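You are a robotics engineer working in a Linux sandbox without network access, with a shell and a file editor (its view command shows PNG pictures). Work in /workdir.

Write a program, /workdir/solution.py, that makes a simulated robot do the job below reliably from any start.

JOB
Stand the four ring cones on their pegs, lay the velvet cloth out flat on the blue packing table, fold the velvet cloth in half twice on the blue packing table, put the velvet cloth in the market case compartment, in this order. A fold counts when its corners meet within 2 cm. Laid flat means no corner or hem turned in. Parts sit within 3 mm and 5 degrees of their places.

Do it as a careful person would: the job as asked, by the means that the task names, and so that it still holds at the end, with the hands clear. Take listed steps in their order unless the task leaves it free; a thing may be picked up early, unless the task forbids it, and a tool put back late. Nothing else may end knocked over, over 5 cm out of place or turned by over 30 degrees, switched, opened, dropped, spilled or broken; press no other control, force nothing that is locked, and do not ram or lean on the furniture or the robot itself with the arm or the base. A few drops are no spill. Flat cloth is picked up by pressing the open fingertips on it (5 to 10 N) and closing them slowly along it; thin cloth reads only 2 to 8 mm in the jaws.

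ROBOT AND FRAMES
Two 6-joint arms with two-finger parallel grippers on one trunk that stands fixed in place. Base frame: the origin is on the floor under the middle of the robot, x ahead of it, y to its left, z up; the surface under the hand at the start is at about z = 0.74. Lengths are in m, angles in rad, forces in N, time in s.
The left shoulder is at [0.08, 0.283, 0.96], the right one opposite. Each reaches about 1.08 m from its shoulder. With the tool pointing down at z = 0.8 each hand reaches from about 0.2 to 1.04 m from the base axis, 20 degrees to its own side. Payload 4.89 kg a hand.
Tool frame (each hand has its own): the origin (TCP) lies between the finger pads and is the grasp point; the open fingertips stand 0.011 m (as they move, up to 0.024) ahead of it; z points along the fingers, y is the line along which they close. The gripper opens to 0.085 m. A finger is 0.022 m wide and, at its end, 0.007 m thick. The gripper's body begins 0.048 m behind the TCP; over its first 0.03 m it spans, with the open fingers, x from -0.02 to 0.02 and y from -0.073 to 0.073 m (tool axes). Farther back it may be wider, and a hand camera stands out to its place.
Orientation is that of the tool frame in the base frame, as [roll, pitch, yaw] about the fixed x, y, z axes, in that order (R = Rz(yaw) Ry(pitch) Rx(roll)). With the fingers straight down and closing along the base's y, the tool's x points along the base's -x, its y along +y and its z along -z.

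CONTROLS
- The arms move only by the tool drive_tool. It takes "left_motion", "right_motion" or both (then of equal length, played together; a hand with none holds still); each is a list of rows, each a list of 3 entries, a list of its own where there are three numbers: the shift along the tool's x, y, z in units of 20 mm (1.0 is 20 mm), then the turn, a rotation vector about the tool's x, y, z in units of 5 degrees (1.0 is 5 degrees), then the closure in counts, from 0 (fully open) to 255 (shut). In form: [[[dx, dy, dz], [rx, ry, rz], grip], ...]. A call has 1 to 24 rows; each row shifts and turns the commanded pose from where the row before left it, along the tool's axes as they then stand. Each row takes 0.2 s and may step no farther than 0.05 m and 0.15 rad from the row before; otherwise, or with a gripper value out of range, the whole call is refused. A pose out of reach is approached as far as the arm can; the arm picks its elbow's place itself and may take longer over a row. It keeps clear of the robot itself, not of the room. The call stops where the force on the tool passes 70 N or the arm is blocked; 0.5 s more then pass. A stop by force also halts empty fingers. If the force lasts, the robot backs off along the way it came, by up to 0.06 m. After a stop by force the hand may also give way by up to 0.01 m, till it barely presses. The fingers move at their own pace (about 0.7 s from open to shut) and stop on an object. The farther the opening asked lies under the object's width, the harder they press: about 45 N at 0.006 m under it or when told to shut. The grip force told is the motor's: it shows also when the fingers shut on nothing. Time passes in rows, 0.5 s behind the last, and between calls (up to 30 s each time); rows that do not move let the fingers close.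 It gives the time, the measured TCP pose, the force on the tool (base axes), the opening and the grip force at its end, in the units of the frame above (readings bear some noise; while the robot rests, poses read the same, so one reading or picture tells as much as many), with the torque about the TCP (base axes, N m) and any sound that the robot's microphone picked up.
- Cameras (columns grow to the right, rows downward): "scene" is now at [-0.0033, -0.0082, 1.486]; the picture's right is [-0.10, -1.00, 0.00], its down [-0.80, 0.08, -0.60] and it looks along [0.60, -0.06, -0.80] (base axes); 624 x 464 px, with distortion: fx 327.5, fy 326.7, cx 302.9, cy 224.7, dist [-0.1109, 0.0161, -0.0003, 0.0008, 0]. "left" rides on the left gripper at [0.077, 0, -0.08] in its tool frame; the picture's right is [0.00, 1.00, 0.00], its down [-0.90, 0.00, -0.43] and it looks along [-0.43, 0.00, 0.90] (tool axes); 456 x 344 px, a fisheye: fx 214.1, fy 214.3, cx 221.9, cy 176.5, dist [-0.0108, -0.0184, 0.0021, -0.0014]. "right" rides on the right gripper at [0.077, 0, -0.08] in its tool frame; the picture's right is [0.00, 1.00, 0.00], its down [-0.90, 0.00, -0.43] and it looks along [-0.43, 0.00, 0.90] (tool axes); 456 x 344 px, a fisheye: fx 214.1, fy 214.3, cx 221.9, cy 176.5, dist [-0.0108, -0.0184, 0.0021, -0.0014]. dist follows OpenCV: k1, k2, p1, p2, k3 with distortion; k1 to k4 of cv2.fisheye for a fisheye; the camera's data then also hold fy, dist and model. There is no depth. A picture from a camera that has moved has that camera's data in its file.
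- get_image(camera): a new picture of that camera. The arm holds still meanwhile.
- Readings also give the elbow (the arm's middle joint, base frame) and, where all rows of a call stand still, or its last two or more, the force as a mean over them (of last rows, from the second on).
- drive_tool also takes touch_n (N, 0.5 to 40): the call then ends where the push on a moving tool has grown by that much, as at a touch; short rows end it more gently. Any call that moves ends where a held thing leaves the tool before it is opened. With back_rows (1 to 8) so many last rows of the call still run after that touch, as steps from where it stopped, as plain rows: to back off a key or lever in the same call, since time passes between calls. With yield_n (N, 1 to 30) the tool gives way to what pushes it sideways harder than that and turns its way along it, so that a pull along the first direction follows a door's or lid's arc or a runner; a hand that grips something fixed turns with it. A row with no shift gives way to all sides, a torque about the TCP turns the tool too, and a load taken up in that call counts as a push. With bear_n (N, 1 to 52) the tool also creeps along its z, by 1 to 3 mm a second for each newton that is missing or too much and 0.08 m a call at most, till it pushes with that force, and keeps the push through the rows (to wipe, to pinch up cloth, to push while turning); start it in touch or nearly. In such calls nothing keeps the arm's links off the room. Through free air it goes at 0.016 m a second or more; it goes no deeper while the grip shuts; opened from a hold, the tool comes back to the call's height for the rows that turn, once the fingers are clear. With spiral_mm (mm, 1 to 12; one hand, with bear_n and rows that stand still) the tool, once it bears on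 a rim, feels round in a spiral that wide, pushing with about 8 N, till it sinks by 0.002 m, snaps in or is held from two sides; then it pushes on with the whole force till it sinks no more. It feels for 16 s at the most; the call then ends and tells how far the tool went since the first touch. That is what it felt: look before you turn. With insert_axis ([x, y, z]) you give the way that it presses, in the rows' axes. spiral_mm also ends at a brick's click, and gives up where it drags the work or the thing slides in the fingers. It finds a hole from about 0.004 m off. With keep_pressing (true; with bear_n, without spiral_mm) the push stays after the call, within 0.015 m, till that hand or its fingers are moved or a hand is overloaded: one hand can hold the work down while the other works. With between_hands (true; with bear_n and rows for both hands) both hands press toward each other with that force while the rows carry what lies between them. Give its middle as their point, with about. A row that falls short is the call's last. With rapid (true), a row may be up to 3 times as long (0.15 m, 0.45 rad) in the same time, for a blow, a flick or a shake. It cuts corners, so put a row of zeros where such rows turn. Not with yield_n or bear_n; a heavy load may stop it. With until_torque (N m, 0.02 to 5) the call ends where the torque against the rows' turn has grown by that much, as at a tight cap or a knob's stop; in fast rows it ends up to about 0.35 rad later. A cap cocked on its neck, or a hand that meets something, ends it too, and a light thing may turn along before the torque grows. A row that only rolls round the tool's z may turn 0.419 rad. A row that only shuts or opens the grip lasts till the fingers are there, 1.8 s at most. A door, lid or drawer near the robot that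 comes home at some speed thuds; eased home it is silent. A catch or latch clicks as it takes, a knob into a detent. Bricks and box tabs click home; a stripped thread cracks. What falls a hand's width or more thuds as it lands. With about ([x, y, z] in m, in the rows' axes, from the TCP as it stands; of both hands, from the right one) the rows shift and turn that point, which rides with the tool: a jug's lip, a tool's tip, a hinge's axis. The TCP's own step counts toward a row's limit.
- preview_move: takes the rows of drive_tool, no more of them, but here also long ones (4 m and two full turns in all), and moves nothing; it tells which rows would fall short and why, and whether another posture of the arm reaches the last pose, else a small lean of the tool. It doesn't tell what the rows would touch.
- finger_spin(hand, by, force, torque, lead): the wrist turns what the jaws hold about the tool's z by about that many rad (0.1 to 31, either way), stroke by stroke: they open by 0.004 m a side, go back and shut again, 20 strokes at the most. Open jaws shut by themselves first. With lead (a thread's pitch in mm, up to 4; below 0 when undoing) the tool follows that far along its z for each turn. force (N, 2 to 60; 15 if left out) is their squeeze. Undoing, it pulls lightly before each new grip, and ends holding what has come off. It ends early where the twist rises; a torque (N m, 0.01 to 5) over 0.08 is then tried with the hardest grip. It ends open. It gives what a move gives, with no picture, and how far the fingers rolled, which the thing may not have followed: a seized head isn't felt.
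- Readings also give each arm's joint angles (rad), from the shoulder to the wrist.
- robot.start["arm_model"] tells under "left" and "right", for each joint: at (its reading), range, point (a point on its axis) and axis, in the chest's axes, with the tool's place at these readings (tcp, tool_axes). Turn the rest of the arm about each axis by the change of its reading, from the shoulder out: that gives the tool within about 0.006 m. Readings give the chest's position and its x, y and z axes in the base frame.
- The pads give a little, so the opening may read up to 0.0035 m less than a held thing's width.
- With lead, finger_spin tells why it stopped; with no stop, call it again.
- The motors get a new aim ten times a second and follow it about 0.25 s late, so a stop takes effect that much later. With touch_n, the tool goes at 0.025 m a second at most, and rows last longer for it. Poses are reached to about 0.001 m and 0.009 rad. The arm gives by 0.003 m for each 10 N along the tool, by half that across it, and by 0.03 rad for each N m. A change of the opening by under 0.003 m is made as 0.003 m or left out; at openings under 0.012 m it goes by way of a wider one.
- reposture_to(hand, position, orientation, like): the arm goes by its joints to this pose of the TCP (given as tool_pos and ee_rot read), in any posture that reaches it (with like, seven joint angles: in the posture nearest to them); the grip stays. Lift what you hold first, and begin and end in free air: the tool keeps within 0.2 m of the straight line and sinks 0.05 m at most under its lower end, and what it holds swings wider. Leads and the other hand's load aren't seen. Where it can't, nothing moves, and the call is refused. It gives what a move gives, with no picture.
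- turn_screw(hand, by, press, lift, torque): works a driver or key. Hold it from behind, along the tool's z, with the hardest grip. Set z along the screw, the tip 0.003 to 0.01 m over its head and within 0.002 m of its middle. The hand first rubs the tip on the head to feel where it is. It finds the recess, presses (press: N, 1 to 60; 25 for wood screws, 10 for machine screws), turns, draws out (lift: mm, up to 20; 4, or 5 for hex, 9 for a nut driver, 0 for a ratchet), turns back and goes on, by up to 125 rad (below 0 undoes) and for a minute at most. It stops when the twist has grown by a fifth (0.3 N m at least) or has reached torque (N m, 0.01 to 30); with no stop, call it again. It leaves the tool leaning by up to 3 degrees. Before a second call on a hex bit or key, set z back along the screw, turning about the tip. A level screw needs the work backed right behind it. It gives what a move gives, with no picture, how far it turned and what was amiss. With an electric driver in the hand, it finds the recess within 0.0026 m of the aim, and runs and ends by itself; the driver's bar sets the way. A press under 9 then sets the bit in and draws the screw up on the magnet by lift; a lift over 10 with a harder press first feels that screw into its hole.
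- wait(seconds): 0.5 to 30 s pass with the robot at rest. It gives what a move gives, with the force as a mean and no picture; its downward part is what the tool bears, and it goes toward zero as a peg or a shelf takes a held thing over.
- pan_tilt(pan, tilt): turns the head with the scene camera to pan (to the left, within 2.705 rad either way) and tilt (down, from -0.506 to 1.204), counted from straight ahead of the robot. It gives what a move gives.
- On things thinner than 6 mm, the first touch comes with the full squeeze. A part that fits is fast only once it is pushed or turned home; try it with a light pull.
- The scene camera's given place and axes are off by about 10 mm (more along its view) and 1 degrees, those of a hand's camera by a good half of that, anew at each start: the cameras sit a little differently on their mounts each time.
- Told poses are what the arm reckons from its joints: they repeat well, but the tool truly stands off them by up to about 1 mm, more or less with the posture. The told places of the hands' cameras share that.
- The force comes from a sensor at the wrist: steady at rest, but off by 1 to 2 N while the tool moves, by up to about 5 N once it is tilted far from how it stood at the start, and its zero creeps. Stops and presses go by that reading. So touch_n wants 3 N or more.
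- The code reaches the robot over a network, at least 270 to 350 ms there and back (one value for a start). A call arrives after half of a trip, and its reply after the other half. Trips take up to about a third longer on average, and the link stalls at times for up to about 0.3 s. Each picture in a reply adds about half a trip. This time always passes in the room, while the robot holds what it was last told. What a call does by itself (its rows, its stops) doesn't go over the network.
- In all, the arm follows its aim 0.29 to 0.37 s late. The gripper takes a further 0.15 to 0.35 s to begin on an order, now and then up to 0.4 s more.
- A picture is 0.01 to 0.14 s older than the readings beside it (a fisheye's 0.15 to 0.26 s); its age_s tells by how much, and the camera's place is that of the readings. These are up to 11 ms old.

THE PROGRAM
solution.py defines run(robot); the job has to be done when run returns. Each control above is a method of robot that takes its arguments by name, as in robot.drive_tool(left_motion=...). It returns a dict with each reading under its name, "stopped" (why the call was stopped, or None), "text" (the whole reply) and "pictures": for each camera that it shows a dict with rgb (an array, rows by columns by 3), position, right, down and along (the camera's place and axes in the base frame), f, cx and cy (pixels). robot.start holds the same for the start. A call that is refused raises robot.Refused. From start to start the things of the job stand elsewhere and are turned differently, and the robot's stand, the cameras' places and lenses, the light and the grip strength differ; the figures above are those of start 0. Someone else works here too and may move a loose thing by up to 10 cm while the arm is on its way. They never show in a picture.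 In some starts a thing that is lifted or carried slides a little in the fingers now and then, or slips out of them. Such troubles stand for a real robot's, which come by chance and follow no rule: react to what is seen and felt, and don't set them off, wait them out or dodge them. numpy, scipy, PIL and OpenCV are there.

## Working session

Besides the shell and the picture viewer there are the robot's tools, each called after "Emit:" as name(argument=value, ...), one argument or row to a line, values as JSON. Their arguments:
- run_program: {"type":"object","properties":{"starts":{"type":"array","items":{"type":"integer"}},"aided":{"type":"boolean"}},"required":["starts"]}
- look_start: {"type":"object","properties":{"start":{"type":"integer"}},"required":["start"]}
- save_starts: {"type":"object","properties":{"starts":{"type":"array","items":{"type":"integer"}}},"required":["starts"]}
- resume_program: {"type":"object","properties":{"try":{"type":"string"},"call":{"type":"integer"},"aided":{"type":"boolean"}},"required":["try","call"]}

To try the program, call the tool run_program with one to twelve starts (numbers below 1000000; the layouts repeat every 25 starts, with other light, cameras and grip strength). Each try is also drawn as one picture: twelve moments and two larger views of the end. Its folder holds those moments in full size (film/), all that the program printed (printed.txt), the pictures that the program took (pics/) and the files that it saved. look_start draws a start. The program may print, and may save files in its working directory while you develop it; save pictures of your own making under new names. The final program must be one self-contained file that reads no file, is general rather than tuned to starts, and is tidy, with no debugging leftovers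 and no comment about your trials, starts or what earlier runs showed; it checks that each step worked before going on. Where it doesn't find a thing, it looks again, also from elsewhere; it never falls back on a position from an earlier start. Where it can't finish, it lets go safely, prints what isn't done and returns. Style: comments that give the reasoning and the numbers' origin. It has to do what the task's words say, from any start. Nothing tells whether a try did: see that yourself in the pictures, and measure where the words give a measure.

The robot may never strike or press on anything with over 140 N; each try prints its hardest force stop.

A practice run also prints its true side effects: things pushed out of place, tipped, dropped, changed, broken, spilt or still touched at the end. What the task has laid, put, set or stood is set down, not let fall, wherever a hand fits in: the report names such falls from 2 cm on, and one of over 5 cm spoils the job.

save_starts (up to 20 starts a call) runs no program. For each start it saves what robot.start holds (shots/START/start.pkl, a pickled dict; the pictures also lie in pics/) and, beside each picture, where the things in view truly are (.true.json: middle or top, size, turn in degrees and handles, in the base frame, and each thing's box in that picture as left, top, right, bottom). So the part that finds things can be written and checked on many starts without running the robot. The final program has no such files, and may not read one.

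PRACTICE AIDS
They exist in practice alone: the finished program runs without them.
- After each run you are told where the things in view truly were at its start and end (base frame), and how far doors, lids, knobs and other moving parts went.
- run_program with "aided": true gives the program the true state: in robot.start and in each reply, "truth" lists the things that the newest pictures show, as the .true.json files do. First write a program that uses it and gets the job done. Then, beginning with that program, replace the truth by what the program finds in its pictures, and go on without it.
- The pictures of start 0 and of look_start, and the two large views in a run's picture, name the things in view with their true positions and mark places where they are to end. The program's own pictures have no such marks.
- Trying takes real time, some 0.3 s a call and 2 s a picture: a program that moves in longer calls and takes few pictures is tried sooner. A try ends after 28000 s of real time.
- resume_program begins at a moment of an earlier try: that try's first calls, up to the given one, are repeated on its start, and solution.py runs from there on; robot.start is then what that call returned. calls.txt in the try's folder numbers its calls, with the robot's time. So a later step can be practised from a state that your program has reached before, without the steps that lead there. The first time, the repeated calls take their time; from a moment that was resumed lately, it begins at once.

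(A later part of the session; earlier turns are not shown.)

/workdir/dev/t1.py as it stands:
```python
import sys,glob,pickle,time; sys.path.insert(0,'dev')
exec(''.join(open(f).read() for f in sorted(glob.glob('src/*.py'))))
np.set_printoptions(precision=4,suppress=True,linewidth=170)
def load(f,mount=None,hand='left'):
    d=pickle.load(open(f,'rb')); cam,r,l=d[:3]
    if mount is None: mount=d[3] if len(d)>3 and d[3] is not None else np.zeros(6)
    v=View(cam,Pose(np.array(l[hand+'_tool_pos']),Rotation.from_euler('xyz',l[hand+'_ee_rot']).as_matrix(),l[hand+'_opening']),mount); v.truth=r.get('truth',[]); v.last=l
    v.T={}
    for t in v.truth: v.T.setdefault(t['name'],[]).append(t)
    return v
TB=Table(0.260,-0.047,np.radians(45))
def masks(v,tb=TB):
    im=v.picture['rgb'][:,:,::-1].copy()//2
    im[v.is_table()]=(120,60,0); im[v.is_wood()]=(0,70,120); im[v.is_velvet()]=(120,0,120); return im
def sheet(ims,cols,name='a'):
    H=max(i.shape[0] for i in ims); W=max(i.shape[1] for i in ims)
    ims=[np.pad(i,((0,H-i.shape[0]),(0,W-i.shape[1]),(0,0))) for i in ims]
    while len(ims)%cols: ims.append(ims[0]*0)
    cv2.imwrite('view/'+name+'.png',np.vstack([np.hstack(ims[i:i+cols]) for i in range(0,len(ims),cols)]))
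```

View /workdir/runs/077_start147/film.png

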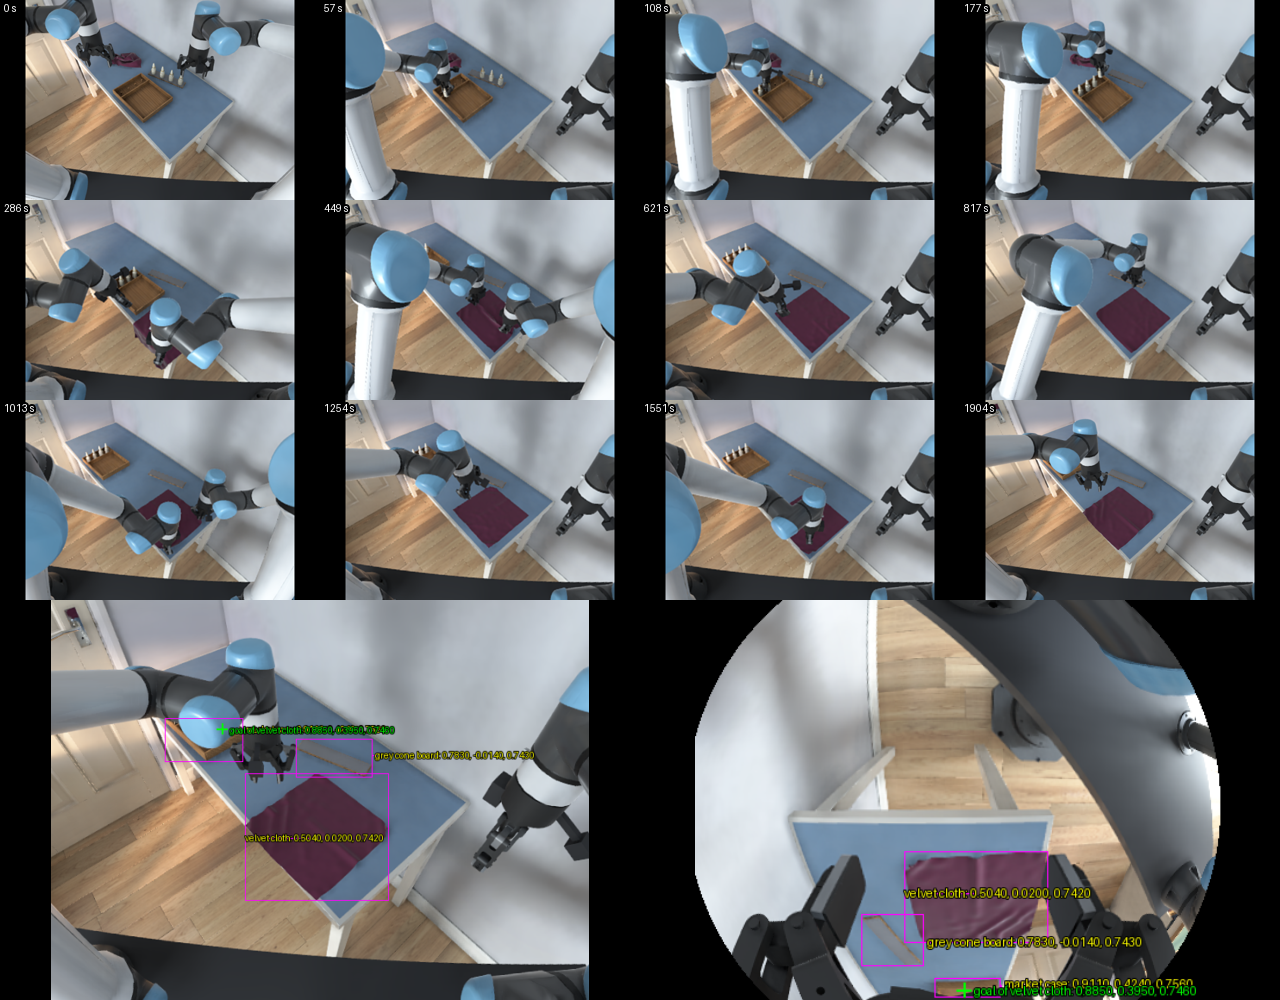

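```bash
cd /workdir; cat src/d_cloth.py
```

```text
class ClothMoves:
    """The ways of handling the cloth that its steps are made of."""
    PRESS, STEADY = 7, 4           # within the 5 to 10 N that pick up cloth; enough to drag it
    LAYER = 0.003                  # height that each layer adds
    EMPTY = 0.0012                 # jaws that read less hold nothing; two layers read 0.0024
    FIRM = 10                      # a full squeeze reads 20 N or more, a stalled one 2 to 9
    FLAT_AT = (0.162, -0.168)      # middle of the laid-out cloth, 15 and 20 mm inside the edges

    def __init__(self, bench):
        self.bench, self.arms, self.table = bench, bench.arms, bench.table
        self.seen = None
        self.folds = 0             # how many folds have been begun on the flat cloth

    def expect(self, x, y):
        """Say round which place on the table the next look should search first."""
        self.seen = Cloth(self.table.point(x + np.array([-1, 1, 1, -1, -1]) * 0.1,
                                           y + np.array([-1, -1, 1, 1, -1]) * 0.1))

    def find(self, aside=0.0):
        """The cloth's whole outline: from above its last place, else from farther off."""
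        z = TOP + self.LAYER * (3 if self.folds == 2 else 1)
        if self.seen is not None and in_case(self.bench.case, self.seen.middle):
            z += WALL
        for wide in ((0.55, 0.0), (0.2, 0.0), (0.55, -0.2), (0.75, 0.0), (0.2, -0.2)):
            for near in (True, False):
                if near and self.seen is None:
                    continue
                place = (*wide, 0.42)
                if near:
                    x, y = self.table.local(self.seen.points).T
                    place = ((x.min() + x.max()) / 2 + aside, y.max(), 0.33)
                view = self.bench.look_from_front(*place)
                self.seen, whole = find_cloth(view, self.table, z)
                if whole and (near or wide[0] == 0.2):
                    return self.seen
        raise Unfinished("the cloth wasn't found")

    def make_sure(self, cloth, near):
        if not cloth.agrees_with(self.bench.picture(), near):
            raise Mishap("the cloth is no longer where it was")

    def handy(self, p, yaw):
        """Of the two upright attitudes that close across `yaw`, the one easier on the left wrist."""
        plane = azimuth("left", Pose(p, down(yaw)))
        return yaw if abs(wrap(yaw - plane)) < np.pi / 2 else yaw + np.pi

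    def press(self, hands, force):
        """Let the hands creep down till each of them bears on the cloth."""
        for _ in range(5):
            self.arms.hold(hands, rows=6, bear_n=force)
            if min(self.arms.force(hand)[2] for hand in hands) > 0.7 * force:
                return
        raise Mishap("the fingertips didn't meet the cloth")

    def squeeze(self, hands, layers):
        """Shut the jaws firmly. They give their full squeeze only where they first touch at under
        6 mm, so they are brought there first. Cloth that gives way between them is reported as lost,
        so only the openings count: returns the least and the greatest."""
        arms, weak, ready = self.arms, hands, min(0.0057, 0.0023 * layers)
        for _ in range(3):
            with suppress(Slip):
                arms.play({hand: [(np.zeros(3), np.zeros(3), ready if hand in weak else SHUT)] for hand in hands})
            with suppress(Slip):
                arms.hold(hands, SHUT)
            weak = [hand for hand in hands if arms.now[hand + "_finger_force"] < self.FIRM]
            if not weak:
                break
        openings = [arms.opening(hand) for hand in hands]
        return min(openings), max(openings)

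    def reach_of_cloth(self):
        """How far the cloth reaches on either side of each hand, along the line of its jaws."""
        steps, reaches = np.arange(0.07, 0.18, 0.001), []
        for hand in HANDS:
            view, pose = self.bench.picture(hand), self.arms.pose(hand)
            lines = at_height(pose.p, TOP) + np.array([steps, -steps])[..., None] * pose.R[:, 1]
            reaches += list(steps[0] + 0.001 * view.at(view.is_velvet(), lines).sum(1))
        return np.array(reaches)

    def pinch(self, cloth, poses, rows, one_ridge=False):
        """Press the hands on the cloth and close them. Quick fingers would pull it askew."""
        arms, hands = self.arms, list(poses)
        self.bench.travel(**{hand: raised(pose, 0.06) for hand, pose in poses.items()})
        self.make_sure(cloth, poses["left"].p)
        arms.move({hand: [raised(pose, 0.004)] for hand, pose in poses.items()}, step=0.02, touch_n=self.PRESS)
        self.press(hands, self.PRESS)
        before = self.reach_of_cloth() if one_ridge else None
        arms.hold(hands, 0.011, rows=rows, bear_n=self.PRESS)
        if one_ridge:
            # A hand that presses with a ridge between its fingers can start to bounce, and harder as
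            # they shut. The arm gives 3 mm for 10 N, so this takes the push off and no more.
            arms.lift(hands, 0.003)
        least, most = self.squeeze(hands, 2)
        # One ridge puts two layers in the jaws and draws each side in by 17 mm; a pleat adds 10 or more.
        if least < self.EMPTY or one_ridge and (most > 0.006 or np.max(before - self.reach_of_cloth()) > 0.026):
            arms.hold(hands, poses["left"].width, rows=rows, bear_n=self.STEADY)    # this spreads it again
            raise Mishap("a hand has no cloth, or too much of it")

    def pair(self):
        """The middle between the hands, and the way from the right hand to the left."""
        left, right = (self.arms.pose(hand).p for hand in HANDS)
        return (left + right) / 2, at_height(left - right, 0)

    def carry(self, across, way, **options):
        """Lead the hands' middle through the points of `way`, as one body whose line from the right
        hand to the left lies along `across`."""
        middle, span = self.pair()
        spin = wrap(heading_of(across) - heading_of(span))
        shares = np.linspace(0, 1, 2 + int(abs(spin) / 0.1))[1:]
        stages = [(middle + share * (way[0] - middle), turn(UP * spin * share)) for share in shares]
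        stages += [(p, turn(UP * spin)) for p in way[1:]]
        poses = {hand: self.arms.pose(hand) for hand in HANDS}
        self.arms.move({hand: [Pose(p + Q @ (pose.p - middle), Q @ pose.R) for p, Q in stages]
                        for hand, pose in poses.items()}, **options)

    def drag(self, cloth, grip, axis, spin, way):
        """Press the open left hand on the cloth at `grip`, with its fingertips in line with `axis`.
        Slide the cloth through the points of `way`, turning it by `spin` on the first leg. Velvet
        slides more easily on the table than on itself, so folds stay as they are. Jaws that aren't
        at their stop may close a little under the push, and raise a ruck. Returns the turn."""
        arms = self.arms
        yaw = self.handy(grip, heading_of(axis) - np.pi / 2 + spin / 2) - spin / 2
        start = Pose(at_height(grip, TOP + 2 * self.LAYER + TIP_OPEN), down(yaw), OPEN)
        self.bench.travel(left=raised(start, 0.06))
        self.make_sure(cloth, grip + 0.07 * np.cross(UP, axis))
        arms.move({"left": [start]}, step=0.015, touch_n=self.STEADY)
        self.press(["left"], self.STEADY)
        z = arms.pose("left").p[2]
        with suppress(Slip):
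            arms.move({"left": [Pose(at_height(p, z), down(yaw + spin)) for p in way]}, step=0.012, bear_n=self.STEADY)
        here = arms.pose("left")
        arms.lift(["left"], 0.05, step=0.02)
        turned = turn(UP * (heading_of(-here.R[:, 0]) - yaw))
        self.seen = Cloth((cloth.points - grip) @ turned.T + at_height(here.p, grip[2]))
        return turned

    def trail(self, hands):
        """Lift what the hands hold till it hangs free, and lay it down lengthwise near the robot.
        Hanging by one corner the cloth is 0.41 long, so from z = 1.23 it clears the cones."""
        arms, table = self.arms, self.table
        poses = {hand: arms.pose(hand) for hand in hands}
        middle = np.mean([pose.p for pose in poses.values()], axis=0)
        slant = 0.055 * (len(hands) == 1)
        way = [table.point(0.14 + side * slant, y, z)
               for side, y, z in ((-1, -0.31, 1.23), (-1, -0.31, 1.12), (-0.6, -0.27, 0.97), (1, -0.05, 0.775))]
        way.insert(0, at_height(middle + 0.25 * (way[0] - middle), 1.15))
        arms.move({hand: [leaning(hand, p + at_height(pose.p - middle, 0), attitude(hand, pose)[2]) for p in way]
                   for hand, pose in poses.items()}, step=0.03)
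        self.expect(0.14, -0.12)

    def set_down(self):
        """Lay down what a hand still holds instead of letting it fall, and get the hands clear."""
        arms = self.arms
        for _ in range(4):         # a loss from the fingers stops the next call as well
            holding = [hand for hand in HANDS if arms.width[hand] == SHUT and self.EMPTY < arms.opening(hand) < 0.02]
            try:
                if holding:
                    for hand in set(HANDS) - set(holding):
                        self.bench.park(hand)
                    self.trail(holding)
                break
            except Mishap:
                continue
        self.bench.free_hands()


class Spreading(ClothMoves):
    """Step two: the cloth laid out flat.

    That is done in the table's near corner, the only part that both hands reach well. The case and
    the cones' board are slid aside for it."""
    # The case begins this far along the table while the heap, just beyond it, is picked up; and
    # this far, clear of the folded cloth at the front edge, from then on.
    CASE_FIRST, CASE_LATER = 0.29, 0.645
    # At a corner both fingertips just land on the cloth, so that they take no other layer with it.
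    CORNER_INSIDE, CORNER_WIDTH = 0.022, 0.046
    TURNED_IN = 0.014              # a corner that is turned in stays 21 mm or more behind

    def __init__(self, bench):
        super().__init__(bench)
        self.board_home = None
        self.strokes = 0

    def flatten(self, cloth):
        """Make one move toward a flat cloth, unless it is flat. Returns whether it was."""
        table = self.table
        points, outward, short = cloth.shortfalls()
        # A corner that only stands up shows from its own side. It gets a few strokes, no more.
        if 0 < self.strokes < 5 and short.max() < self.TURNED_IN:
            cloth = self.find(aside=0.22)
            points, outward, short = cloth.shortfalls()
        worst = np.argmax(short)
        x, y = table.local(cloth.points).T
        if y.max() > RIM / 2 and np.ptp(x[y < y.min() + 0.07]) > 0.25:
            self.draw_on()
        elif y.max() > RIM / 2 or x.min() < -RIM / 2:
            way = -table.y if y.max() > RIM / 2 else table.x
            self.shift(cloth, way, np.clip(CLOTH_SIDE + 0.025 - np.ptp(cloth.points @ way), 0.025, 0.08))
        elif cloth.area < 0.85 * CLOTH_SIDE ** 2 or (self.strokes >= 5 and short[worst] > self.TURNED_IN):
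            self.open_up(cloth)
        elif self.strokes == 0:
            # Pinching has creased the front corners, and a curl of 45 degrees hardly shows from above.
            for side in (1, -1):
                front = np.argmax(points @ (side * table.x + table.y))
                self.smooth(cloth, points[front], outward[front], short[front])
            self.strokes = 1
        elif short[worst] > self.TURNED_IN:
            self.strokes += 1
            if self.strokes == 3 and table.local(points[worst])[0] < 0.07:
                # What no stroke reaches is tucked under. It is slid out over the table's end, whose
                # edge hooks it open on the way back.
                self.shift(cloth, -table.x, table.local(points[worst])[0] + RIM + 0.05)
            else:
                self.smooth(cloth, points[worst], outward[worst], short[worst])
        else:
            return True
        return False

    def shift(self, cloth, way, by):
        """Slide the unfolded cloth by its leading part, since pushing would ruck it."""
        spots = [p for p in cloth.points - 0.05 * cloth.outward if cloth.depth(p) > 0.03] or [cloth.middle]
        grip = max(spots,
                   key=lambda p: min(p @ way, cloth.middle @ way + 0.06) - abs(np.cross(p - cloth.middle, way)[2]))
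        self.drag(cloth, grip, np.cross(UP, way), 0.0, [grip + by * way])

    def smooth(self, cloth, point, outward, short):
        """Stroke outward so as to turn back what is turned in. The finger gets under the flap, which
        reaches twice as far in as its crease, and rises with it: a push at the flap's root would only
        slide the whole cloth. Pressing alone leaves the crease in the velvet, so the fingers then
        raise a low ridge, which bends it the other way, and undo it."""
        width, crease = 0.035, max(short, 0.021)
        # For that the finger has to end on the flap's last 10 mm. Where they lie is known across the
        # stroke, from the outline's tip, but only roughly along it, so the strokes take turns.
        near = cloth.points[np.linalg.norm(cloth.points - point, axis=1) < crease + 0.02] - point
        side, end = np.cross(UP, outward), (0.011, 0.009, 0.015)[self.strokes % 3]
        if len(near):
            tip = near[near @ outward > np.max(near @ outward) - 0.002].mean(0)
            point = point + np.clip(tip @ side, -0.01, 0.01) * side
        R = down(self.handy(point, heading_of(outward) + np.pi / 2))
        way = [fingertips_at(point - (inside + width / 2) * outward + z * UP, R, width)
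               for inside, z in ((2 * crease + 0.02, self.LAYER), (crease + 0.02, self.LAYER), (crease + 0.01, 0.011),
                                 (end, 0.011))]
        self.bench.travel(left=raised(way[0], 0.03))
        self.arms.move({"left": way}, step=0.008)
        self.press(["left"], 5)
        for opening in (0.021, width):
            self.arms.hold(["left"], opening, rows=4, bear_n=5)
        self.arms.lift(["left"], 0.04, step=0.02)

    def rated_corners(self, cloth):
        """The outline's corners, each with the doubt that it is a free corner of the cloth. A bump of
        the heap looks like one too, but moves against the table when seen from elsewhere."""
        other = self.find(aside=0.2 if self.table.local(cloth.middle)[0] < 0.45 else -0.2)
        rated = []
        for corner in cloth.corners():
            near = cloth.points[np.linalg.norm(cloth.points - corner.point, axis=1) < 0.02]
            moved = np.mean([abs(other.depth(point)) for point in near])
            # Velvet shows every slope as a change of sheen, so a flat corner is even in colour.
            side = np.cross(UP, corner.inward)
            patch = np.array([corner.point + inside * corner.inward + share * (inside - 0.006) * side
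                              for inside in np.arange(0.009, 0.026, 0.002) for share in np.linspace(-0.7, 0.7, 7)])
            uneven = min(seen.view.at(seen.view.bright, patch).std() for seen in (cloth, other))
< truncated lines 265-385 >
...  back = max(0.0, y.max() + CLOTH_SIDE - 0.012)
        beside = y - back > self.FLAT_AT[1] - CLOTH_SIDE / 2 - 0.01
        along = max(0.0, self.FLAT_AT[0] + CLOTH_SIDE / 2 + 0.025 - x[beside].min(initial=1.0))
        if back < 0.006 and along < 0.012:
            return moved
        self.board_home = self.board_home or board
        bench.slide_board(board, along * self.table.x - back * self.table.y)
        return True

    def draw_on(self):
        """Two shut hands press on the rear corners and draw the hanging part onto the table."""
        bench, arms, table = self.bench, self.arms, self.table
        self.make_room()
        cloth = self.find()
        left, right = (cloth.points[np.argmax(cloth.points @ (side * table.x - table.y))] for side in (1, -1))
        across = unit(left - right)
        inward = 0.02 * np.cross(UP, across)
        heading = heading_of(across)
        poses = {"left": fingertips_at(left - 0.03 * across + inward, down(heading - np.pi / 2), SHUT),
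                 "right": fingertips_at(right + 0.03 * across + inward, down(heading), SHUT)}
        bench.travel(**{hand: raised(pose, 0.04) for hand, pose in poses.items()})
        self.make_sure(cloth, left)
        arms.move({hand: [raised(pose, 0.002)] for hand, pose in poses.items()}, step=0.015)
        self.press(HANDS, self.STEADY)
        # What is missing of the rear hem's length hangs over the table's end.
        hidden = np.clip(CLOTH_SIDE - np.linalg.norm(left - right), 0.0, 0.04)
        goal = table.point(self.FLAT_AT[0] + hidden / 2, self.FLAT_AT[1] - CLOTH_SIDE / 2 + 0.02, self.pair()[0][2])
        self.carry(table.x, [goal], step=0.012, bear_n=self.STEADY)
        arms.lift(HANDS, 0.05, step=0.02)
        bench.park("right")


class ClothWork(Spreading):
    """Steps two to four. Each round looks at the cloth and does what its outline calls for.

    The table's front edge serves twice: cloth that is drawn on over it comes to lie straight, and
    cloth that juts out over it can be taken by its faces, with all its layers and without a crease."""
    # Nearer than this along the front edge, a level left hand would bring its wrist into the trunk.
    EDGE_X = 0.5
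    BITE_Y = RIM + 0.0025          # the fingertips stay just clear of the table's edge
    # By the number of folds: the outline's length, and the greatest width and length that it can
    # have while the corners meet. Corners 2 cm apart add 1 cm across a crease and 2 cm along it.
    FOLDED = {1: (0.301, 0.166, 0.319), 2: (0.153, 0.161, 0.161)}
    # Two layers read 2.2 mm or more in the jaws and four 3.5; with one fewer it is 1.5 and 3.2.
    LEAST_OPENING = {2: 0.0021, 4: 0.0034}

    def __init__(self, bench):
        super().__init__(bench)
        self.case_home = bench.near_wall()
        self.open_side = None      # the way in which the hems of the first fold face
        self.misses = 0            # grips in a row at the edge that have left out a layer

    def run(self):
        for _ in range(40):
            try:
                if self.advance(self.find()):
                    return
            except Mishap as mishap:
                print("cloth, trying again:", mishap)
                self.set_down()
        raise Unfinished("the cloth didn't come to lie as it should")

    def advance(self, cloth):
        """Check what has been done so far and take the next step. Returns whether none was left."""
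        while self.folds and not self.is_folded(cloth):
            self.folds -= 1
        bench, case = self.bench, self.bench.case
        # How far each point of the outline lies beyond the compartment's walls, taken at their outer faces.
        x, y = case.local(cloth.points).T
        beyond = np.max([-CASE_LENGTH / 2 - x, x - DIVIDER_X - WALL / 2, np.abs(y) - CASE_WIDTH / 2], axis=0)
        if self.folds == 2 and beyond.max() < 0:
            return not self.tidy()
        if self.folds == 2 and beyond.max() < 0.035:
            self.drag(cloth, cloth.middle, case.x, 0.0, [case.point(COMPARTMENT_X, 0.0)])
        elif in_case(bench.case, cloth.points).sum() > 100:
            self.fetch(cloth, sorted(cloth.corners(), key=lambda corner: in_case(bench.case, corner.point)))
        elif self.folds == 2:
            self.stow(cloth)
        elif self.folds == 1:
            self.second_fold(cloth)
        elif self.flatten(cloth):
            self.first_fold(cloth)
        return False

    def is_folded(self, cloth):
        # In the case, shade and the rounder lie of its creases add up to 7 mm to the outline.
        width, length = np.array(cloth.size()) - 0.007 * in_case(self.bench.case, cloth.middle)
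        _, widest, longest = self.FOLDED[self.folds]
        # Up to 35 mm of its length may hang over the table's edge, out of sight.
        return width < widest and length < longest and cloth.area > CLOTH_SIDE / 2 * (CLOTH_SIDE / self.folds - 0.04)

    def first_fold(self, cloth):
        """Lift the cloth along its middle line, so that the halves hang together; then hang it
        beyond the table's front edge and draw it back on."""
        arms, table = self.arms, self.table
        a, b, c, d = cloth.hems(table.y)
        left, right = (a + d) / 2, (b + c) / 2
        across = unit(left - right)
        # A narrow pinch, 30 mm inside the hems, raises a single ridge.
        self.pinch(cloth, {"left": fingertips_at(left - 0.03 * across, down(heading_of(-across)), 0.044),
                           "right": fingertips_at(right + 0.03 * across, down(heading_of(across)), 0.044)}, 6, True)
        self.folds, self.open_side = 1, table.y
        middle, span = self.pair()
        self.carry(span, [middle + 0.03 * UP, middle + 0.155 * UP], step=0.02)
        x = table.local(middle)[0]
        self.carry(table.x, [table.point(x, y, z)
                             for y, z in ((0.04, 0.915), (0.04, 0.785), (0.0, 0.775), (-0.18, 0.772))], step=0.02)
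        # The finger that follows brushes the pinched ridge down.
        arms.hold(HANDS, 0.04)
        self.carry(table.x, [table.point(x, -0.21, z) for z in (0.782, 0.85)], step=0.02)
        self.bench.park("right")

    def edgewise(self, frame, x, y, z, pitch, width=None):
        """The hand with its fingertips at a place in `frame`, pointing to the rear and `pitch`
        degrees down, and its jaws one above the other."""
        rear = frame.heading - np.pi / 2
        R = down(frame.heading, np.radians(90 - pitch), rear)
        return Pose(frame.point(x, y, TOP + z) - TIP_SHUT * R[:, 2], R, width)

    def bring_to_edge(self, cloth, end, side, jut, inside):
        """Slide the folded cloth till its edge that faces `end` juts out over the table's front edge,
        with EDGE_X lying `inside` its edge that faces `side`. Returns a frame at the place for the
        fingertips, square to the cloth, and where in that frame the cloth's middle lies."""
        table, half = self.table, self.FOLDED[self.folds][0] / 2
        goal = table.point(self.EDGE_X + (CLOTH_SIDE / 4 - inside) * np.sign(np.cross(end, side)[2]),
                           RIM + jut + 0.006 * self.misses - half)
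        for slack in (1, 1, 1.5, 2, 2):
            # What juts out droops, so the cloth is located by its other end.
            a, b, c, d = cloth.hems(end)
            axis = unit(a + b - c - d)
            middle = (c + d) / 2 + half * axis
            spin = wrap(heading_of(table.y) - heading_of(axis))
            if np.all(np.abs([spin, *(table.local(goal) - table.local(middle))])
                      < slack * np.array([0.07, 0.008, 0.004])):
                bite = Frame(*table.point(self.EDGE_X, self.BITE_Y)[:2], table.heading - spin)
                return bite, bite.local(middle)
            # It is turned first, where its corners clear the case and stay on the table.
            room = table.point(min(table.local(middle)[0], self.EDGE_X - 0.03), min(table.local(goal)[1], -0.115))
            turned = self.drag(cloth, middle, axis, spin, [room, goal] if abs(spin) > 0.2 else [goal])
            self.open_side, end = turned @ self.open_side, turned @ axis
            cloth = self.find()
        raise Mishap("the cloth didn't slide to the table's edge")

    def take_at_edge(self, bite, layers):
        """Close the level left hand on what juts out over the front edge. The jaws go round the
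        drooping cloth, and come up to its own level as they close."""
        arms = self.arms
        width, z = 0.034 + layers * self.LAYER, layers * 0.0012 - 0.005
        self.bench.travel(left=self.edgewise(bite, 0, 0.02, 0.1, 70, width))
        self.make_sure(self.seen, bite.point(0, -0.09))
        arms.move({"left": [self.edgewise(bite, 0, 0.04, z, 5)]}, step=0.03)
        arms.move({"left": [self.edgewise(bite, 0, 0, z, 5)]}, step=0.01, touch_n=5)
        with suppress(Slip):
            arms.move({"left": [raised(arms.pose("left"), 0.004)._replace(width=0.014)]}, rows=4)
        if self.squeeze(["left"], layers)[0] < self.LEAST_OPENING[layers]:
            self.leave_edge(bite, "the jaws missed a layer at the edge")

    def leave_edge(self, bite, why):
        """Give up a grip that lacks a layer. The next one bites deeper; if the third fails too, that
        layer isn't where the fold should have left it, and the cloth has to be spread anew."""
        here = self.arms.pose("left")
        with suppress(Slip):
            self.arms.hold(["left"], 0.04, rows=3)
        self.arms.move({"left": [drawn_back(here, 0.04), self.edgewise(bite, 0, 0.02, 0.1, 70)]}, step=0.02)
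        self.misses = (self.misses + 1) % 3
        self.folds *= self.misses > 0
        raise Mishap(why)

    def second_fold(self, cloth):
        """Turn the folded cloth so that one end juts out, and carry that end over to the other. The
        first fold leaves its upper layer a little short at the end that is far from the robot. That
        end is the one to lift, since its upper layer then takes the shorter, inner way round."""
        arms = self.arms
        bite, (_, crease) = self.bring_to_edge(cloth, np.cross(self.open_side, UP), self.open_side, 0.021, 0.058)
        self.take_at_edge(bite, 2)
        self.folds = 2
        ahead = 0.011              # the cloth bends this far ahead of the fingertips
        radius = -crease - ahead

        def held(y, z, most):       # the hand leans back as far as it can reach, up to `most`
            for pitch in range(int(most), 0, -1):
                pose = drawn_back(self.edgewise(bite, 0, crease + y, self.LAYER + z, pitch), ahead)
                if reaches("left", pose):
                    return pose
            raise Mishap("the fold is out of reach")

        # On the way up the end is kept slack and turned upright early; a taut one would pull the
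        # lower half along. It comes down in a straight line, so that the upper half is drawn out
        # over the lower one. From a round arc its sides would land first, and too far in.
        up = [held((radius ** 1.35 - z ** 1.35) ** (1 / 1.35), z, min(90, 5 + 85 * z / 0.05))
              for z in np.r_[np.linspace(0.008, radius - 0.008, 12), radius - 0.003, radius]]
        bends = [(0.0, radius), (-0.03, radius - 0.013), (-radius - 0.006, 0.008)]
        over = [held(y, z, 90 + min(45, np.degrees(np.arctan2(-y, z))))
                for y, z in np.vstack([np.linspace(*bends[:2], 5)[1:], np.linspace(*bends[1:], 15)[1:]])]
        passed = [raised(arms.pose("left"), 0.002)]
        for way in (up, over):
            arms.move({"left": way}, step=0.02)
            passed += way
            if arms.opening("left") < self.LEAST_OPENING[2]:
                arms.move({"left": passed[::-1]}, step=0.02)
                self.leave_edge(bite, "a layer slid from the jaws")
        self.misses = 0
        # As the hand leaves to the rear, its upper finger brushes the end down.
        arms.hold(["left"], 0.024, rows=2)
        y = crease - radius - 0.04
        arms.move({"left": [self.edgewise(bite, 0, y, 0.013, 95)]}, step=0.008)
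        arms.move({"left": [self.edgewise(bite, 0, y, 0.08, 90)]}, step=0.02)
        self.expect(self.EDGE_X, crease - CLOTH_SIDE / 4)

    def stow(self, cloth):
        """Take the folded cloth by its open side, near the four corners, and lay it into the
        compartment the same way up. The second fold then keeps the unheld side from flopping."""
        bench, arms = self.bench, self.arms
        bite, (aside, middle) = self.bring_to_edge(cloth, self.open_side, np.cross(UP, self.open_side), 0.024, 0.042)
        bench.find_case_again()
        self.take_at_edge(bite, 4)
        self.misses = 0
        radius = 0.067 - middle    # from the fingertips to where the far edge rolls
        obstacles = bench.obstacles(bench.seated_cones())

        def arc(frame, x, y, z, degrees):
            """The jaws stay as level as the case's wall allows. Tilted ones would shift the layers
            against each other, by the angle times the layers' distance."""
            angle = np.radians(degrees)
            for pitch in range(5, 90):
                pose = self.edgewise(frame, x, y + radius * np.cos(angle), z + radius * np.sin(angle), pitch, 0.02)
                if frame is bite or clearance(pose, obstacles) > 0.003:
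                    break
            return pose._replace(width=None)

        # From 0.18 m the far edge hangs 25 mm above the case's walls. The cloth goes a little toward
        # the divider, to leave room for the fingers that pull the case.
        x = COMPARTMENT_X + 0.008 - aside
        arms.move({"left": [arc(bite, 0, -radius, 0.005, degrees) for degrees in range(5, 91, 5)]
                   + [arc(bite, 0, -radius, 0.06, 90)]}, step=0.015)
        arms.move({"left": [arc(bench.case, x, -0.083, z, 90) for z in (0.06, 0.01)]}, step=0.02)
        # The far edge lands first and is drawn along by 15 mm, which keeps the layers taut.
        arms.move({"left": [arc(bench.case, x, -0.083 + 0.015 * (90 - degrees) / 70, 0.01, degrees)
                            for degrees in range(85, 9, -5)]}, step=0.012)
        arms.hold(["left"], 0.02, rows=2)
        here = arms.pose("left")
        arms.move({"left": [drawn_back(here, 0.03), raised(drawn_back(here, 0.04), 0.05)]}, step=0.01)
        bench.find_case_again()
        self.expect(*self.table.local(bench.case.point(COMPARTMENT_X, 0.0)))

    def tidy(self):
        """Slide the board and the case back to where they were. Returns whether either moved."""
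        bench = self.bench
        board = self.board_home and bench.find_board()
        moved = bool(board) and np.linalg.norm(self.board_home.origin - board.origin) > 0.01
        if moved:
            bench.slide_board(board, self.board_home.origin - board.origin)
        moved = bench.slide_case(self.case_home) or moved
        self.expect(*self.table.local(bench.case.point(COMPARTMENT_X, 0.0)))
        return moved
```

```bash
cd /workdir; ls runs/077_start147/pics/*.png | xargs -n1 basename | tr '\n' ' '; echo; sed -n 150,330p runs/077_start147/calls.txt | cut -c1-140; cat dev/meas.py
```

```text
000_left.png 000_right.png 000_scene.png 004_left.png 006_left.png 009_left.png 011_left.png 014_left.png 018_left.png 021_left.png 023_left.png 026_left.png 035_left.png 045_left.png 048_left.png 050_left.png 053_left.png 062_left.png 072_left.png 075_left.png 077_left.png 080_left.png 088_left.png 098_left.png 101_left.png 103_left.png 105_left.png 113_left.png 123_left.png 125_left.png 127_left.png 130_left.png 137_left.png 139_left.png 141_left.png 144_left.png 164_left.png 170_left.png 172_left.png 180_left.png 183_left.png 185_left.png 188_left.png 197_left.png 216_left.png 226_left.png 229_left.png 232_left.png 235_left.png 236_right.png 244_left.png 245_right.png 253_left.png 255_left.png 263_left.png 265_left.png 267_left.png 269_left.png 276_left.png 278_left.png 286_left.png 295_left.png 298_left.png 300_left.png 302_left.png 305_left.png 315_left.png 317_left.png 320_left.png 324_left.png 325_right.png 333_left.png 334_right.png 341_left.png 351_left.png 353_left.png 355_left.png 357_left.png 360_left.png 378_left.png 383_left.png 385_left.png 387_left.png 389_left.png 392_left.png 402_left.png 420_left.png 430_left.png 440_left.png 449_left.png 459_left.png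 461_left.png 463_left.png 465_left.png 468_left.png 486_left.png 492_left.png 494_left.png 496_left.png 498_left.png 501_left.png 510_left.png 528_left.png 530_left.png 542_left.png 553_left.png 565_left.png 576_left.png 578_left.png 580_left.png 582_left.png 584_left.png 601_left.png 606_left.png 608_left.png 610_left.png 612_left.png 615_left.png 625_left.png 643_left.png 655_left.png 658_left.png 665_left.png 667_left.png 673_left.png 685_left.png 687_left.png 689_left.png 691_left.png 694_left.png 703_left.png 715_left.png 717_left.png 719_left.png 721_left.png 724_left.png 741_left.png 747_left.png 749_left.png 751_left.png 753_left.png 756_left.png 765_left.png 784_left.png 786_left.png 789_left.png 793_left.png 794_right.png 801_left.png 802_right.png 809_left.png 
150 321.8 s drive_tool
151 322.1 s get_image
152 328.2 s drive_tool
153 329.8 s drive_tool
154 330.1 s get_image
155 331.9 s drive_tool
156 334.1 s drive_tool
157 338.1 s drive_tool
158 339.6 s drive_tool
159 342.4 s drive_tool
160 348.4 s drive_tool
161 349.9 s drive_tool
162 350.3 s get_image
163 355.9 s drive_tool
164 359.4 s drive_tool
165 361.6 s drive_tool
166 363.7 s drive_tool
167 365.9 s drive_tool
168 368.1 s drive_tool
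169 369.7 s drive_tool
170 374.3 s drive_tool
171 377.7 s drive_tool
172 379.9 s drive_tool
173 382.1 s drive_tool
174 384.5 s drive_tool
175 386.5 s drive_tool
176 388.1 s drive_tool
177 393.9 s drive_tool
178 397.0 s drive_tool
179 397.3 s get_image
180 403.4 s drive_tool
181 406.6 s drive_tool
182 408.8 s drive_tool
183 411.0 s drive_tool
184 413.0 s drive_tool
185 415.2 s drive_tool
186 416.8 s drive_tool
187 422.4 s drive_tool
188 422.7 s get_image
189 424.9 s drive_tool
190 425.2 s get_image
191 432.0 s drive_tool
192 436.0 s drive_tool
193 436.3 s get_image
194 439.8 s drive_tool
195 442.7 s drive_tool
196 443.0 s get_image
197 443.5 s get_image
198 449.1 s drive_tool
199 450.3 s drive_tool
200 452.6 s drive_tool
201 458.6 s drive_tool
202 460.5 s drive_tool
203 461.9 s drive_tool
204 462.2 s get_image
205 462.7 s get_image
206 471.0 s drive_tool
207 472.6 s drive_tool
208 474.6 s drive_tool
209 476.6 s drive_tool
210 482.4 s drive_tool
211 486.5 s drive_tool
212 486.8 s get_image
213 491.5 s drive_tool
214 491.8 s get_image
215 495.4 s drive_tool
216 497.6 s drive_tool
217 499.8 s drive_tool
218 502.2 s drive_tool
219 503.8 s drive_tool
220 508.0 s drive_tool
221 508.3 s get_image
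222 512.7 s drive_tool
223 513.0 s get_image
224 517.0 s drive_tool
225 517.3 s get_image
226 521.8 s drive_tool
227 522.1 s get_image
228 525.7 s drive_tool
229 527.9 s drive_tool
230 530.0 s drive_tool
231 531.6 s drive_tool
232 536.0 s drive_tool
233 536.4 s get_image
234 541.1 s drive_tool
235 541.4 s get_image
236 544.9 s drive_tool
237 547.1 s drive_tool
238 549.3 s drive_tool
239 550.9 s drive_tool
240 552.5 s drive_tool
241 556.9 s drive_tool
242 557.2 s get_image
243 563.1 s drive_tool
244 566.9 s drive_tool
245 569.1 s drive_tool
246 571.3 s drive_tool
247 573.7 s drive_tool
248 575.9 s drive_tool
249 577.5 s drive_tool
250 582.9 s drive_tool
251 583.2 s get_image
252 587.4 s drive_tool
253 587.8 s get_image
254 591.2 s drive_tool
255 591.5 s get_image
256 594.1 s drive_tool
257 594.4 s get_image
258 600.5 s drive_tool
259 602.3 s drive_tool
260 602.6 s get_image
261 604.4 s drive_tool
262 606.6 s drive_tool
263 608.8 s drive_tool
264 610.4 s drive_tool
265 612.0 s drive_tool
266 614.8 s drive_tool
267 620.6 s drive_tool
268 622.4 s drive_tool
269 622.7 s get_image
270 625.1 s drive_tool
271 625.4 s get_image
272 632.2 s drive_tool
273 636.1 s drive_tool
274 636.5 s get_image
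275 639.9 s drive_tool
276 642.8 s drive_tool
277 645.0 s drive_tool
278 645.2 s get_image
279 645.7 s get_image
280 648.9 s drive_tool
281 650.1 s drive_tool
282 652.4 s drive_tool
283 658.4 s drive_tool
284 660.3 s drive_tool
285 661.9 s drive_tool
286 662.2 s get_image
287 662.6 s get_image
288 665.4 s drive_tool
289 667.0 s drive_tool
290 669.0 s drive_tool
291 671.0 s drive_tool
292 677.5 s drive_tool
293 680.9 s drive_tool
294 681.2 s get_image
295 687.2 s drive_tool
296 691.4 s drive_tool
297 693.6 s drive_tool
298 695.8 s drive_tool
299 697.6 s drive_tool
300 699.6 s drive_tool
301 701.2 s drive_tool
302 706.8 s drive_tool
303 707.1 s get_image
304 711.4 s drive_tool
305 711.7 s get_image
306 715.1 s drive_tool
307 715.4 s get_image
308 717.4 s drive_tool
309 717.7 s get_image
310 724.5 s drive_tool
311 725.7 s drive_tool
312 726.0 s get_image
313 729.5 s drive_tool
314 731.7 s drive_tool
315 733.9 s drive_tool
316 738.1 s drive_tool
317 741.1 s drive_tool
318 747.1 s drive_tool
319 749.8 s drive_tool
320 751.2 s drive_tool
321 755.2 s drive_tool
322 756.6 s drive_tool
323 760.4 s drive_tool
324 765.6 s drive_tool
325 768.0 s drive_tool
326 769.8 s drive_tool
327 775.6 s drive_tool
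328 775.9 s get_image
329 777.9 s drive_tool
330 779.7 s drive_tool
import numpy as np
def meas(R):
    for s,(case,yaw,cones,c) in R.items():
        c=np.array(c); gap=np.linalg.norm(c[:,None]-c[None],axis=2).max()*1000
        cones=np.array(cones); best=9
        for dy in np.linspace(-.5,.5,11):   # the turn is told in whole degrees
            a=np.radians(yaw+dy+180); x=np.array([np.cos(a),np.sin(a)]); y=np.array([-x[1],x[0]])
            pegs=np.array(case)+0.098*x+0.052*np.array([1.5,.5,-.5,-1.5])[:,None]*y
            best=min(best,np.linalg.norm(pegs[:,None]-cones[None],axis=2).min(1).max())
        print(s,'corner gap %.0f mm, worst cone %.1f mm'%(gap,best*1000))
```

```bash
cd /workdir; python3 - <<'E'
import cv2,numpy as np
n=['235_left','244_left','236_right','245_right','324_left','333_left','325_right','334_right','793_left','801_left','794_right','802_right','232_left','253_left','320_left','341_left']
ims=[]
for k in n:
    im=cv2.imread(f'runs/077_start147/pics/{k}.png'); cv2.putText(im,k,(2,14),0,0.5,(0,255,255),1); ims.append(im)
cv2.imwrite('view/a.png',np.vstack([np.hstack(ims[i:i+4]) for i in range(0,len(ims),4)]))
E
python3 dev/t26.py 2>&1 | head -3; cat dev/t26.py; cat dev/harness.py; cat runs/077_start147/pics/235_left.json
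```

```text
Traceback (most recent call last):
  File "/workdir/dev/t26.py", line 25, in <module>
    sheet(rows,8)
# contact sheet of the flat, once-folded, twice-folded and stowed cloth of each try (from its own pictures)
import sys,json,os; sys.path.insert(0,'dev')
from t1 import *
rows=[]
for d in sys.argv[1:]:
    found={}
    for f in sorted(glob.glob('runs/'+d+'/pics/*_left.png'))[12:]:
        c=json.load(open(f[:-3]+'json')); c['rgb']=cv2.imread(f)[:,:,::-1]
        if c['along'][2]>-0.97 or c['position'][2]<0.93: continue
        A=np.column_stack([c[k] for k in ('right','down','along')]); M=np.array([[0,1,0],[-0.9026,0,-0.4305],[-0.4305,0,0.9026]]).T; R=A@M.T
        v=View(c,Pose(np.array(c['position'])-R@CAMERA_AT,R,OPEN),np.zeros(6))
        ch=TB.chart(0.001,TOP+0.003,0.03,0.9); o=ch.largest(v.at(v.is_velvet()&v.shows(TB,-0.03),ch.points)>0.5,5,5)
        if o is None: continue
        fr,l,w=ch.rectangle(o); fill=cv2.contourArea(o)*1e-6/(l*w)
        wood=v.at(v.is_wood(),fr.point(np.array([-1,1,0,0])*(l/2+0.015),np.array([0,0,-1,1])*(w/2+0.015))).mean()
        k='flat' if w>0.28 and l<0.33 else 'one' if 0.27<l<0.33 and 0.135<w<0.18 and fill>0.88 else ('case' if wood>0.7 else 'two') if l<0.18 and w>0.13 and fill>0.85 else None
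        if k and not (k in('one','two') and k in found and 0): found[k]=(v,fr,l,w,fill,os.path.basename(f)[:3])
    row=[]
    for k,h in (('flat',0.17),('one',0.17),('two',0.1),('case',0.13)):
        if k not in found: row.append(np.zeros((240,240,3),np.uint8)); continue
        v,fr,l,w,fill,n=found[k]; ch=Chart(Frame(*fr.origin[:2],TB.heading),(-h,h-1e-9),(-h,h-1e-9),h/120,TOP+0.003)
        px=v.pixels(ch.points[::-1]).astype(np.float32); im=cv2.remap(v.picture['rgb'][:,:,::-1].copy(),px[...,0],px[...,1],cv2.INTER_CUBIC)[:240,:240]
        im=(255*(im/255.)**0.7).astype(np.uint8); cv2.putText(im,'%s %s %dx%d %.2f'%(d[9:],n,l*1000,w*1000,fill),(2,11),0,0.42,(0,255,255),1); row.append(im)
    rows+=row
sheet(rows,8)

# ---- dev harness
import pickle, time, builtins
np.set_printoptions(precision=4, suppress=True, linewidth=200)
class Spy:
    def __init__(s, robot): s.r=robot; s.start=robot.start; s.last=robot.start; s.Refused=robot.Refused; s.n=0; s.calls=0; s.T={}; s.note(robot.start)
    def note(s, r):
        T={}
        for t in r.get('truth') or []: T.setdefault(t['name'],[]).append(t)
        s.T.update(T)
    def get_image(s, **kw):
        r=s.r.get_image(**kw); s.calls+=1; s.note(r)
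        pickle.dump((r['pictures'][kw['camera']],{k:v for k,v in r.items() if k!='pictures'},{k:v for k,v in s.last.items() if k!='pictures'},BENCH[0].mount if BENCH else None),open('p%02d.pkl'%s.n,'wb')); s.n+=1
        return r
    def drive_tool(s, **kw):
        if s.last['t']-s.start['t']>LIMIT: raise SystemError('dev time cap')
        s.last=r=s.r.drive_tool(**kw); s.calls+=1; s.note(r)
        extra=[l for l in r['text'].split('\n') if not l.startswith(('t:','left_','right_','chest','head','left joints','right joints'))]
        log('call',s.calls,'t',r['t'],{k:v for k,v in kw.items() if 'motion' not in k},*[(r[h+'_tool_pos'],r[h+'_opening'],r[h+'_finger_force'],r[h+'_ft_force']) for h in HANDS if h+'_motion' in kw],' | '.join(extra)[:300])
        if 'touch_n' in kw and 'right_motion' in kw: log('## spread',round(np.linalg.norm(np.array(r['left_tool_pos'])-r['right_tool_pos']),3),bool(r['stopped']),'call',s.calls)
        o=_own()[0]
        if o is not None and BENCH and BENCH[0].table: log('    own',s.calls,np.round(np.c_[BENCH[0].table.local(o),o[:,2]-TOP]*1000).astype(int).tolist(),'hands',[np.round(np.r_[BENCH[0].table.local(np.array(r[h+'_tool_pos'])),r[h+'_tool_pos'][2]-TOP]*1000).astype(int).tolist() for h in HANDS])
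        return r
    def __getattr__(s,k): return getattr(s.r,k)
LIMIT=1100; BENCH=[]; SPY=[]; LOG=open('log.txt','w')
def log(*a): builtins.print(*a,file=LOG,flush=True)
def print(*a): log('##',*a); builtins.print(*[str(x)[:110] for x in a])
def wrap_after(cls,name,fn):
    old=getattr(cls,name)
    def new(self,*a,**k):
        r=old(self,*a,**k)
        try: fn(self,r,*a)
        except Exception as e: log('hook',name,repr(e))
        return r
    setattr(cls,name,new)
wrap_after(Bench,'__init__',lambda s,r,*a:BENCH.append(s))
def _case(b,r,*a):
    t=SPY[0].T.get('market case'); log('## case',b.case.values(),'table',b.table.values(),'mount',b.mount,'pic',SPY[0].n)
    if t: log('## case err',(b.case.origin[:2]-t[0]['centre'][:2])*1000,round(np.degrees(wrap(b.case.heading-np.pi))-t[0]['yaw'],1))
wrap_after(Bench,'calibrate',_case); wrap_after(Bench,'find_case_again',_case)
def _cerr(c):
    t=SPY[0].T.get('ring cone')
    if not t: return np.round(c.foot,3).tolist(),np.round(c.axis,2).tolist()
    m=c.foot+0.04*c.axis; q=min(t,key=lambda x:np.linalg.norm(m-x['centre'])); return np.round((m-q['centre'])*1000,1).tolist(),round(np.degrees(np.arccos(c.axis[2]))),q['tilt']
wrap_after(ConeWork,'survey',lambda s,r:log('## survey',len(r[0]),[_cerr(c) for c in r[2]],'pic',SPY[0].n))
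wrap_after(ConeWork,'take',lambda s,r,g,*a:log('## take',g.across,'w',round(g.pose.width,3),'o',s.arms.opening('left'),'lean',round(np.degrees(np.arccos(-g.pose.R[2,2]))),'z',round(g.pose.p[2]-TOP,3),'call',SPY[0].calls))
wrap_after(ConeWork,'look_closely',lambda s,r,*a:log('## close',_cerr(r),'pic',SPY[0].n))
wrap_after(ConeWork,'stand_up',lambda s,r,*a:log('## stood up; call',SPY[0].calls))
wrap_after(ConeWork,"roll_clear",lambda s,r,*a:r and log("## rolled; call",SPY[0].calls))
wrap_after(Bench,'case_is_in_place',lambda s,r,*a:r or log('## CASE NOT IN PLACE pic',SPY[0].n-1))
wrap_after(ConeWork,'seat',lambda s,r,g,*a:log('## seat',r,np.round((s.arms.pose('left').p-g.p)*1000,1),'call',SPY[0].calls))
def _own():
    t=SPY[0].T.get('velvet cloth')
    return (np.array(t[0]['own_corners']),t[0]) if t else (None,None)
def _cl(tag):
    def f(s,r,*a):
        o,t=_own(); extra=''
        if tag=='find':
            q=r.hems(s.table.y); extra='quad %s sides %s miss %.3f area %.4f pic %d'%(np.round(s.table.local(q)*1000).astype(int).tolist(),np.round(np.linalg.norm(np.roll(q,-1,0)-q,axis=1)*1000).astype(int).tolist(),r.shortfalls()[2].max(),r.area,SPY[0].n-1)+' box %s'%np.round(np.sort(cv2.minAreaRect(r.points[:,:2].astype(np.float32)*1000)[1])).tolist()
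        if o is None: return log('##',tag,'call',SPY[0].calls,extra)
        q=np.round(np.c_[s.table.local(o),o[:,2]-TOP]*1000).astype(int)
        if tag in ('pinch','take_at_edge'): extra=' '.join('o%.1f g%.0f'%(s.arms.opening(h)*1000,s.arms.now[h+'_finger_force']) for h in HANDS)
        D=np.linalg.norm(o[:,None]-o[None],axis=2)*1000; H=np.linalg.norm((o[:,None]-o[None])[...,:2],axis=2)*1000
        if tag=='first_fold': extra='GAPS %s'%(np.round(np.sort(D[np.triu_indices(4,1)])[:2]).tolist())
        if tag=='find' and D.max()<80: extra+=' GAP3d %.0f level %.0f'%(D.max(),H.max())
        if tag in ('second_fold','stow','tidy'): extra='GAP3d %.0f level %.0f'%(D.max(),H.max())
        log('##',tag,'call',SPY[0].calls,'own',q.tolist(),'open',t['lies_open'],'top',t['top_z'],extra)
    return f
for n in ('find','pinch','drape','draw_on','smooth','trail','shift','first_fold','second_fold','stow','drag','bring_to_edge','take_at_edge','tidy'): wrap_after(ClothWork,n,_cl(n))
wrap_after(ClothWork,'reach_of_cloth',lambda s,r:log('## reach',np.round(r*1000)))
wrap_after(ClothWork,'bring_to_edge',lambda s,r,*a:log('## middle',np.round(r[1]*1000,1)))
wrap_after(ClothWork,'rated_corners',lambda s,r,*a:log('## corners',[(np.round(s.table.local(c.point)*1000).astype(int).tolist(),round(np.degrees(c.angle)),round(d,2)) for d,c in r]))
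wrap_after(ClothWork,'corner_pinch',lambda s,r,h,*a:log('## pinch pose',h,r and (s.table.local(r.p),np.degrees(attitude(h,r)))))
wrap_after(Bench,'find_board',lambda s,r:log('## board',r and (s.table.local(r.origin),np.degrees(r.heading)),[(s.table.local(np.array(t['centre'])),t['yaw']+180) for t in SPY[0].T.get('grey cone board',[])],'pic',SPY[0].n-1))
wrap_after(ConeWork,'run',lambda s,r:log('## CONES DONE call',SPY[0].calls,'t',s.arms.now['t']))
def restore(robot,table,case,mount):
    b=Bench(robot); b.table=Table(*table); b.case=Frame(*case); b.mount=np.array(mount); w=ClothWork(b)
    for h in HANDS:
        if robot.start[h+'_finger_force']>5: b.arms.width[h]=SHUT
    return b,b.arms,w
def own(tag=''):
    o,t=_own(); tb=BENCH[0].table; q=np.c_[tb.local(o),o[:,2]-TOP]; A=BENCH[0].arms
    log('##',tag,'call',SPY[0].calls,'own',np.round(q*1000).astype(int).tolist(),'top',t['top_z'],'hands',[np.round(np.r_[tb.local(A.pose(h).p),A.pose(h).p[2]-TOP,A.opening(h)]*1000,1).tolist() for h in HANDS],'pic',SPY[0].n); return o
def snap(*cams):
    for c in cams: SPY[0].get_image(camera=c)
STARTX= [[0.5, 0.3483], [0.5201, 0.4208], [0.6326, 0.3267], [0.5537, 0.418], [0.6131, 0.3561], [0.6057, 0.3905], [0.5781, 0.4381], [0.5116, 0.3038], [0.5292, 0.3723], [0.508, 0.3763], [0.66, 0.3613], [0.6521, 0.4642], [0.6572, 0.3939], [0.58, 0.3157], [0.5697, 0.4232], [0.552, 0.3899], [0.5781, 0.4671], [0.6484, 0.4307], [0.648, 0.4691], [0.6171, 0.4536], [0.5106, 0.3756], [0.5577, 0.3889], [0.4906, 0.2711], [0.62, 0.3717], [0.522, 0.4187]]
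def layout(robot): return int(np.argmin(np.abs(np.array(STARTX)-robot.start['left_tool_pos'][:2]).sum(1)))
_run=run
def run(robot):
    import traceback
    SPY.append(Spy(robot)); t0=time.time()
    try: (globals().get('dev_run') or _run)(SPY[0])
    except Exception as e: log('## CRASH',traceback.format_exc()); builtins.print('CRASH',repr(e)[:80])
    finally: log('## real',round(time.time()-t0),'t',SPY[0].last['t'])
{"position": [0.6237, 0.0948, 0.8433], "right": [0.7106, -0.7036, -0.0005], "down": [-0.637, -0.6437, 0.4242], "along": [-0.2987, -0.3011, -0.9056], "f": 214.1, "cx": 221.9, "cy": 176.5, "fy": 214.3, "dist": [-0.0108, -0.0184, 0.0021, -0.0014], "model": "fisheye", "age_s": 0.186}
```

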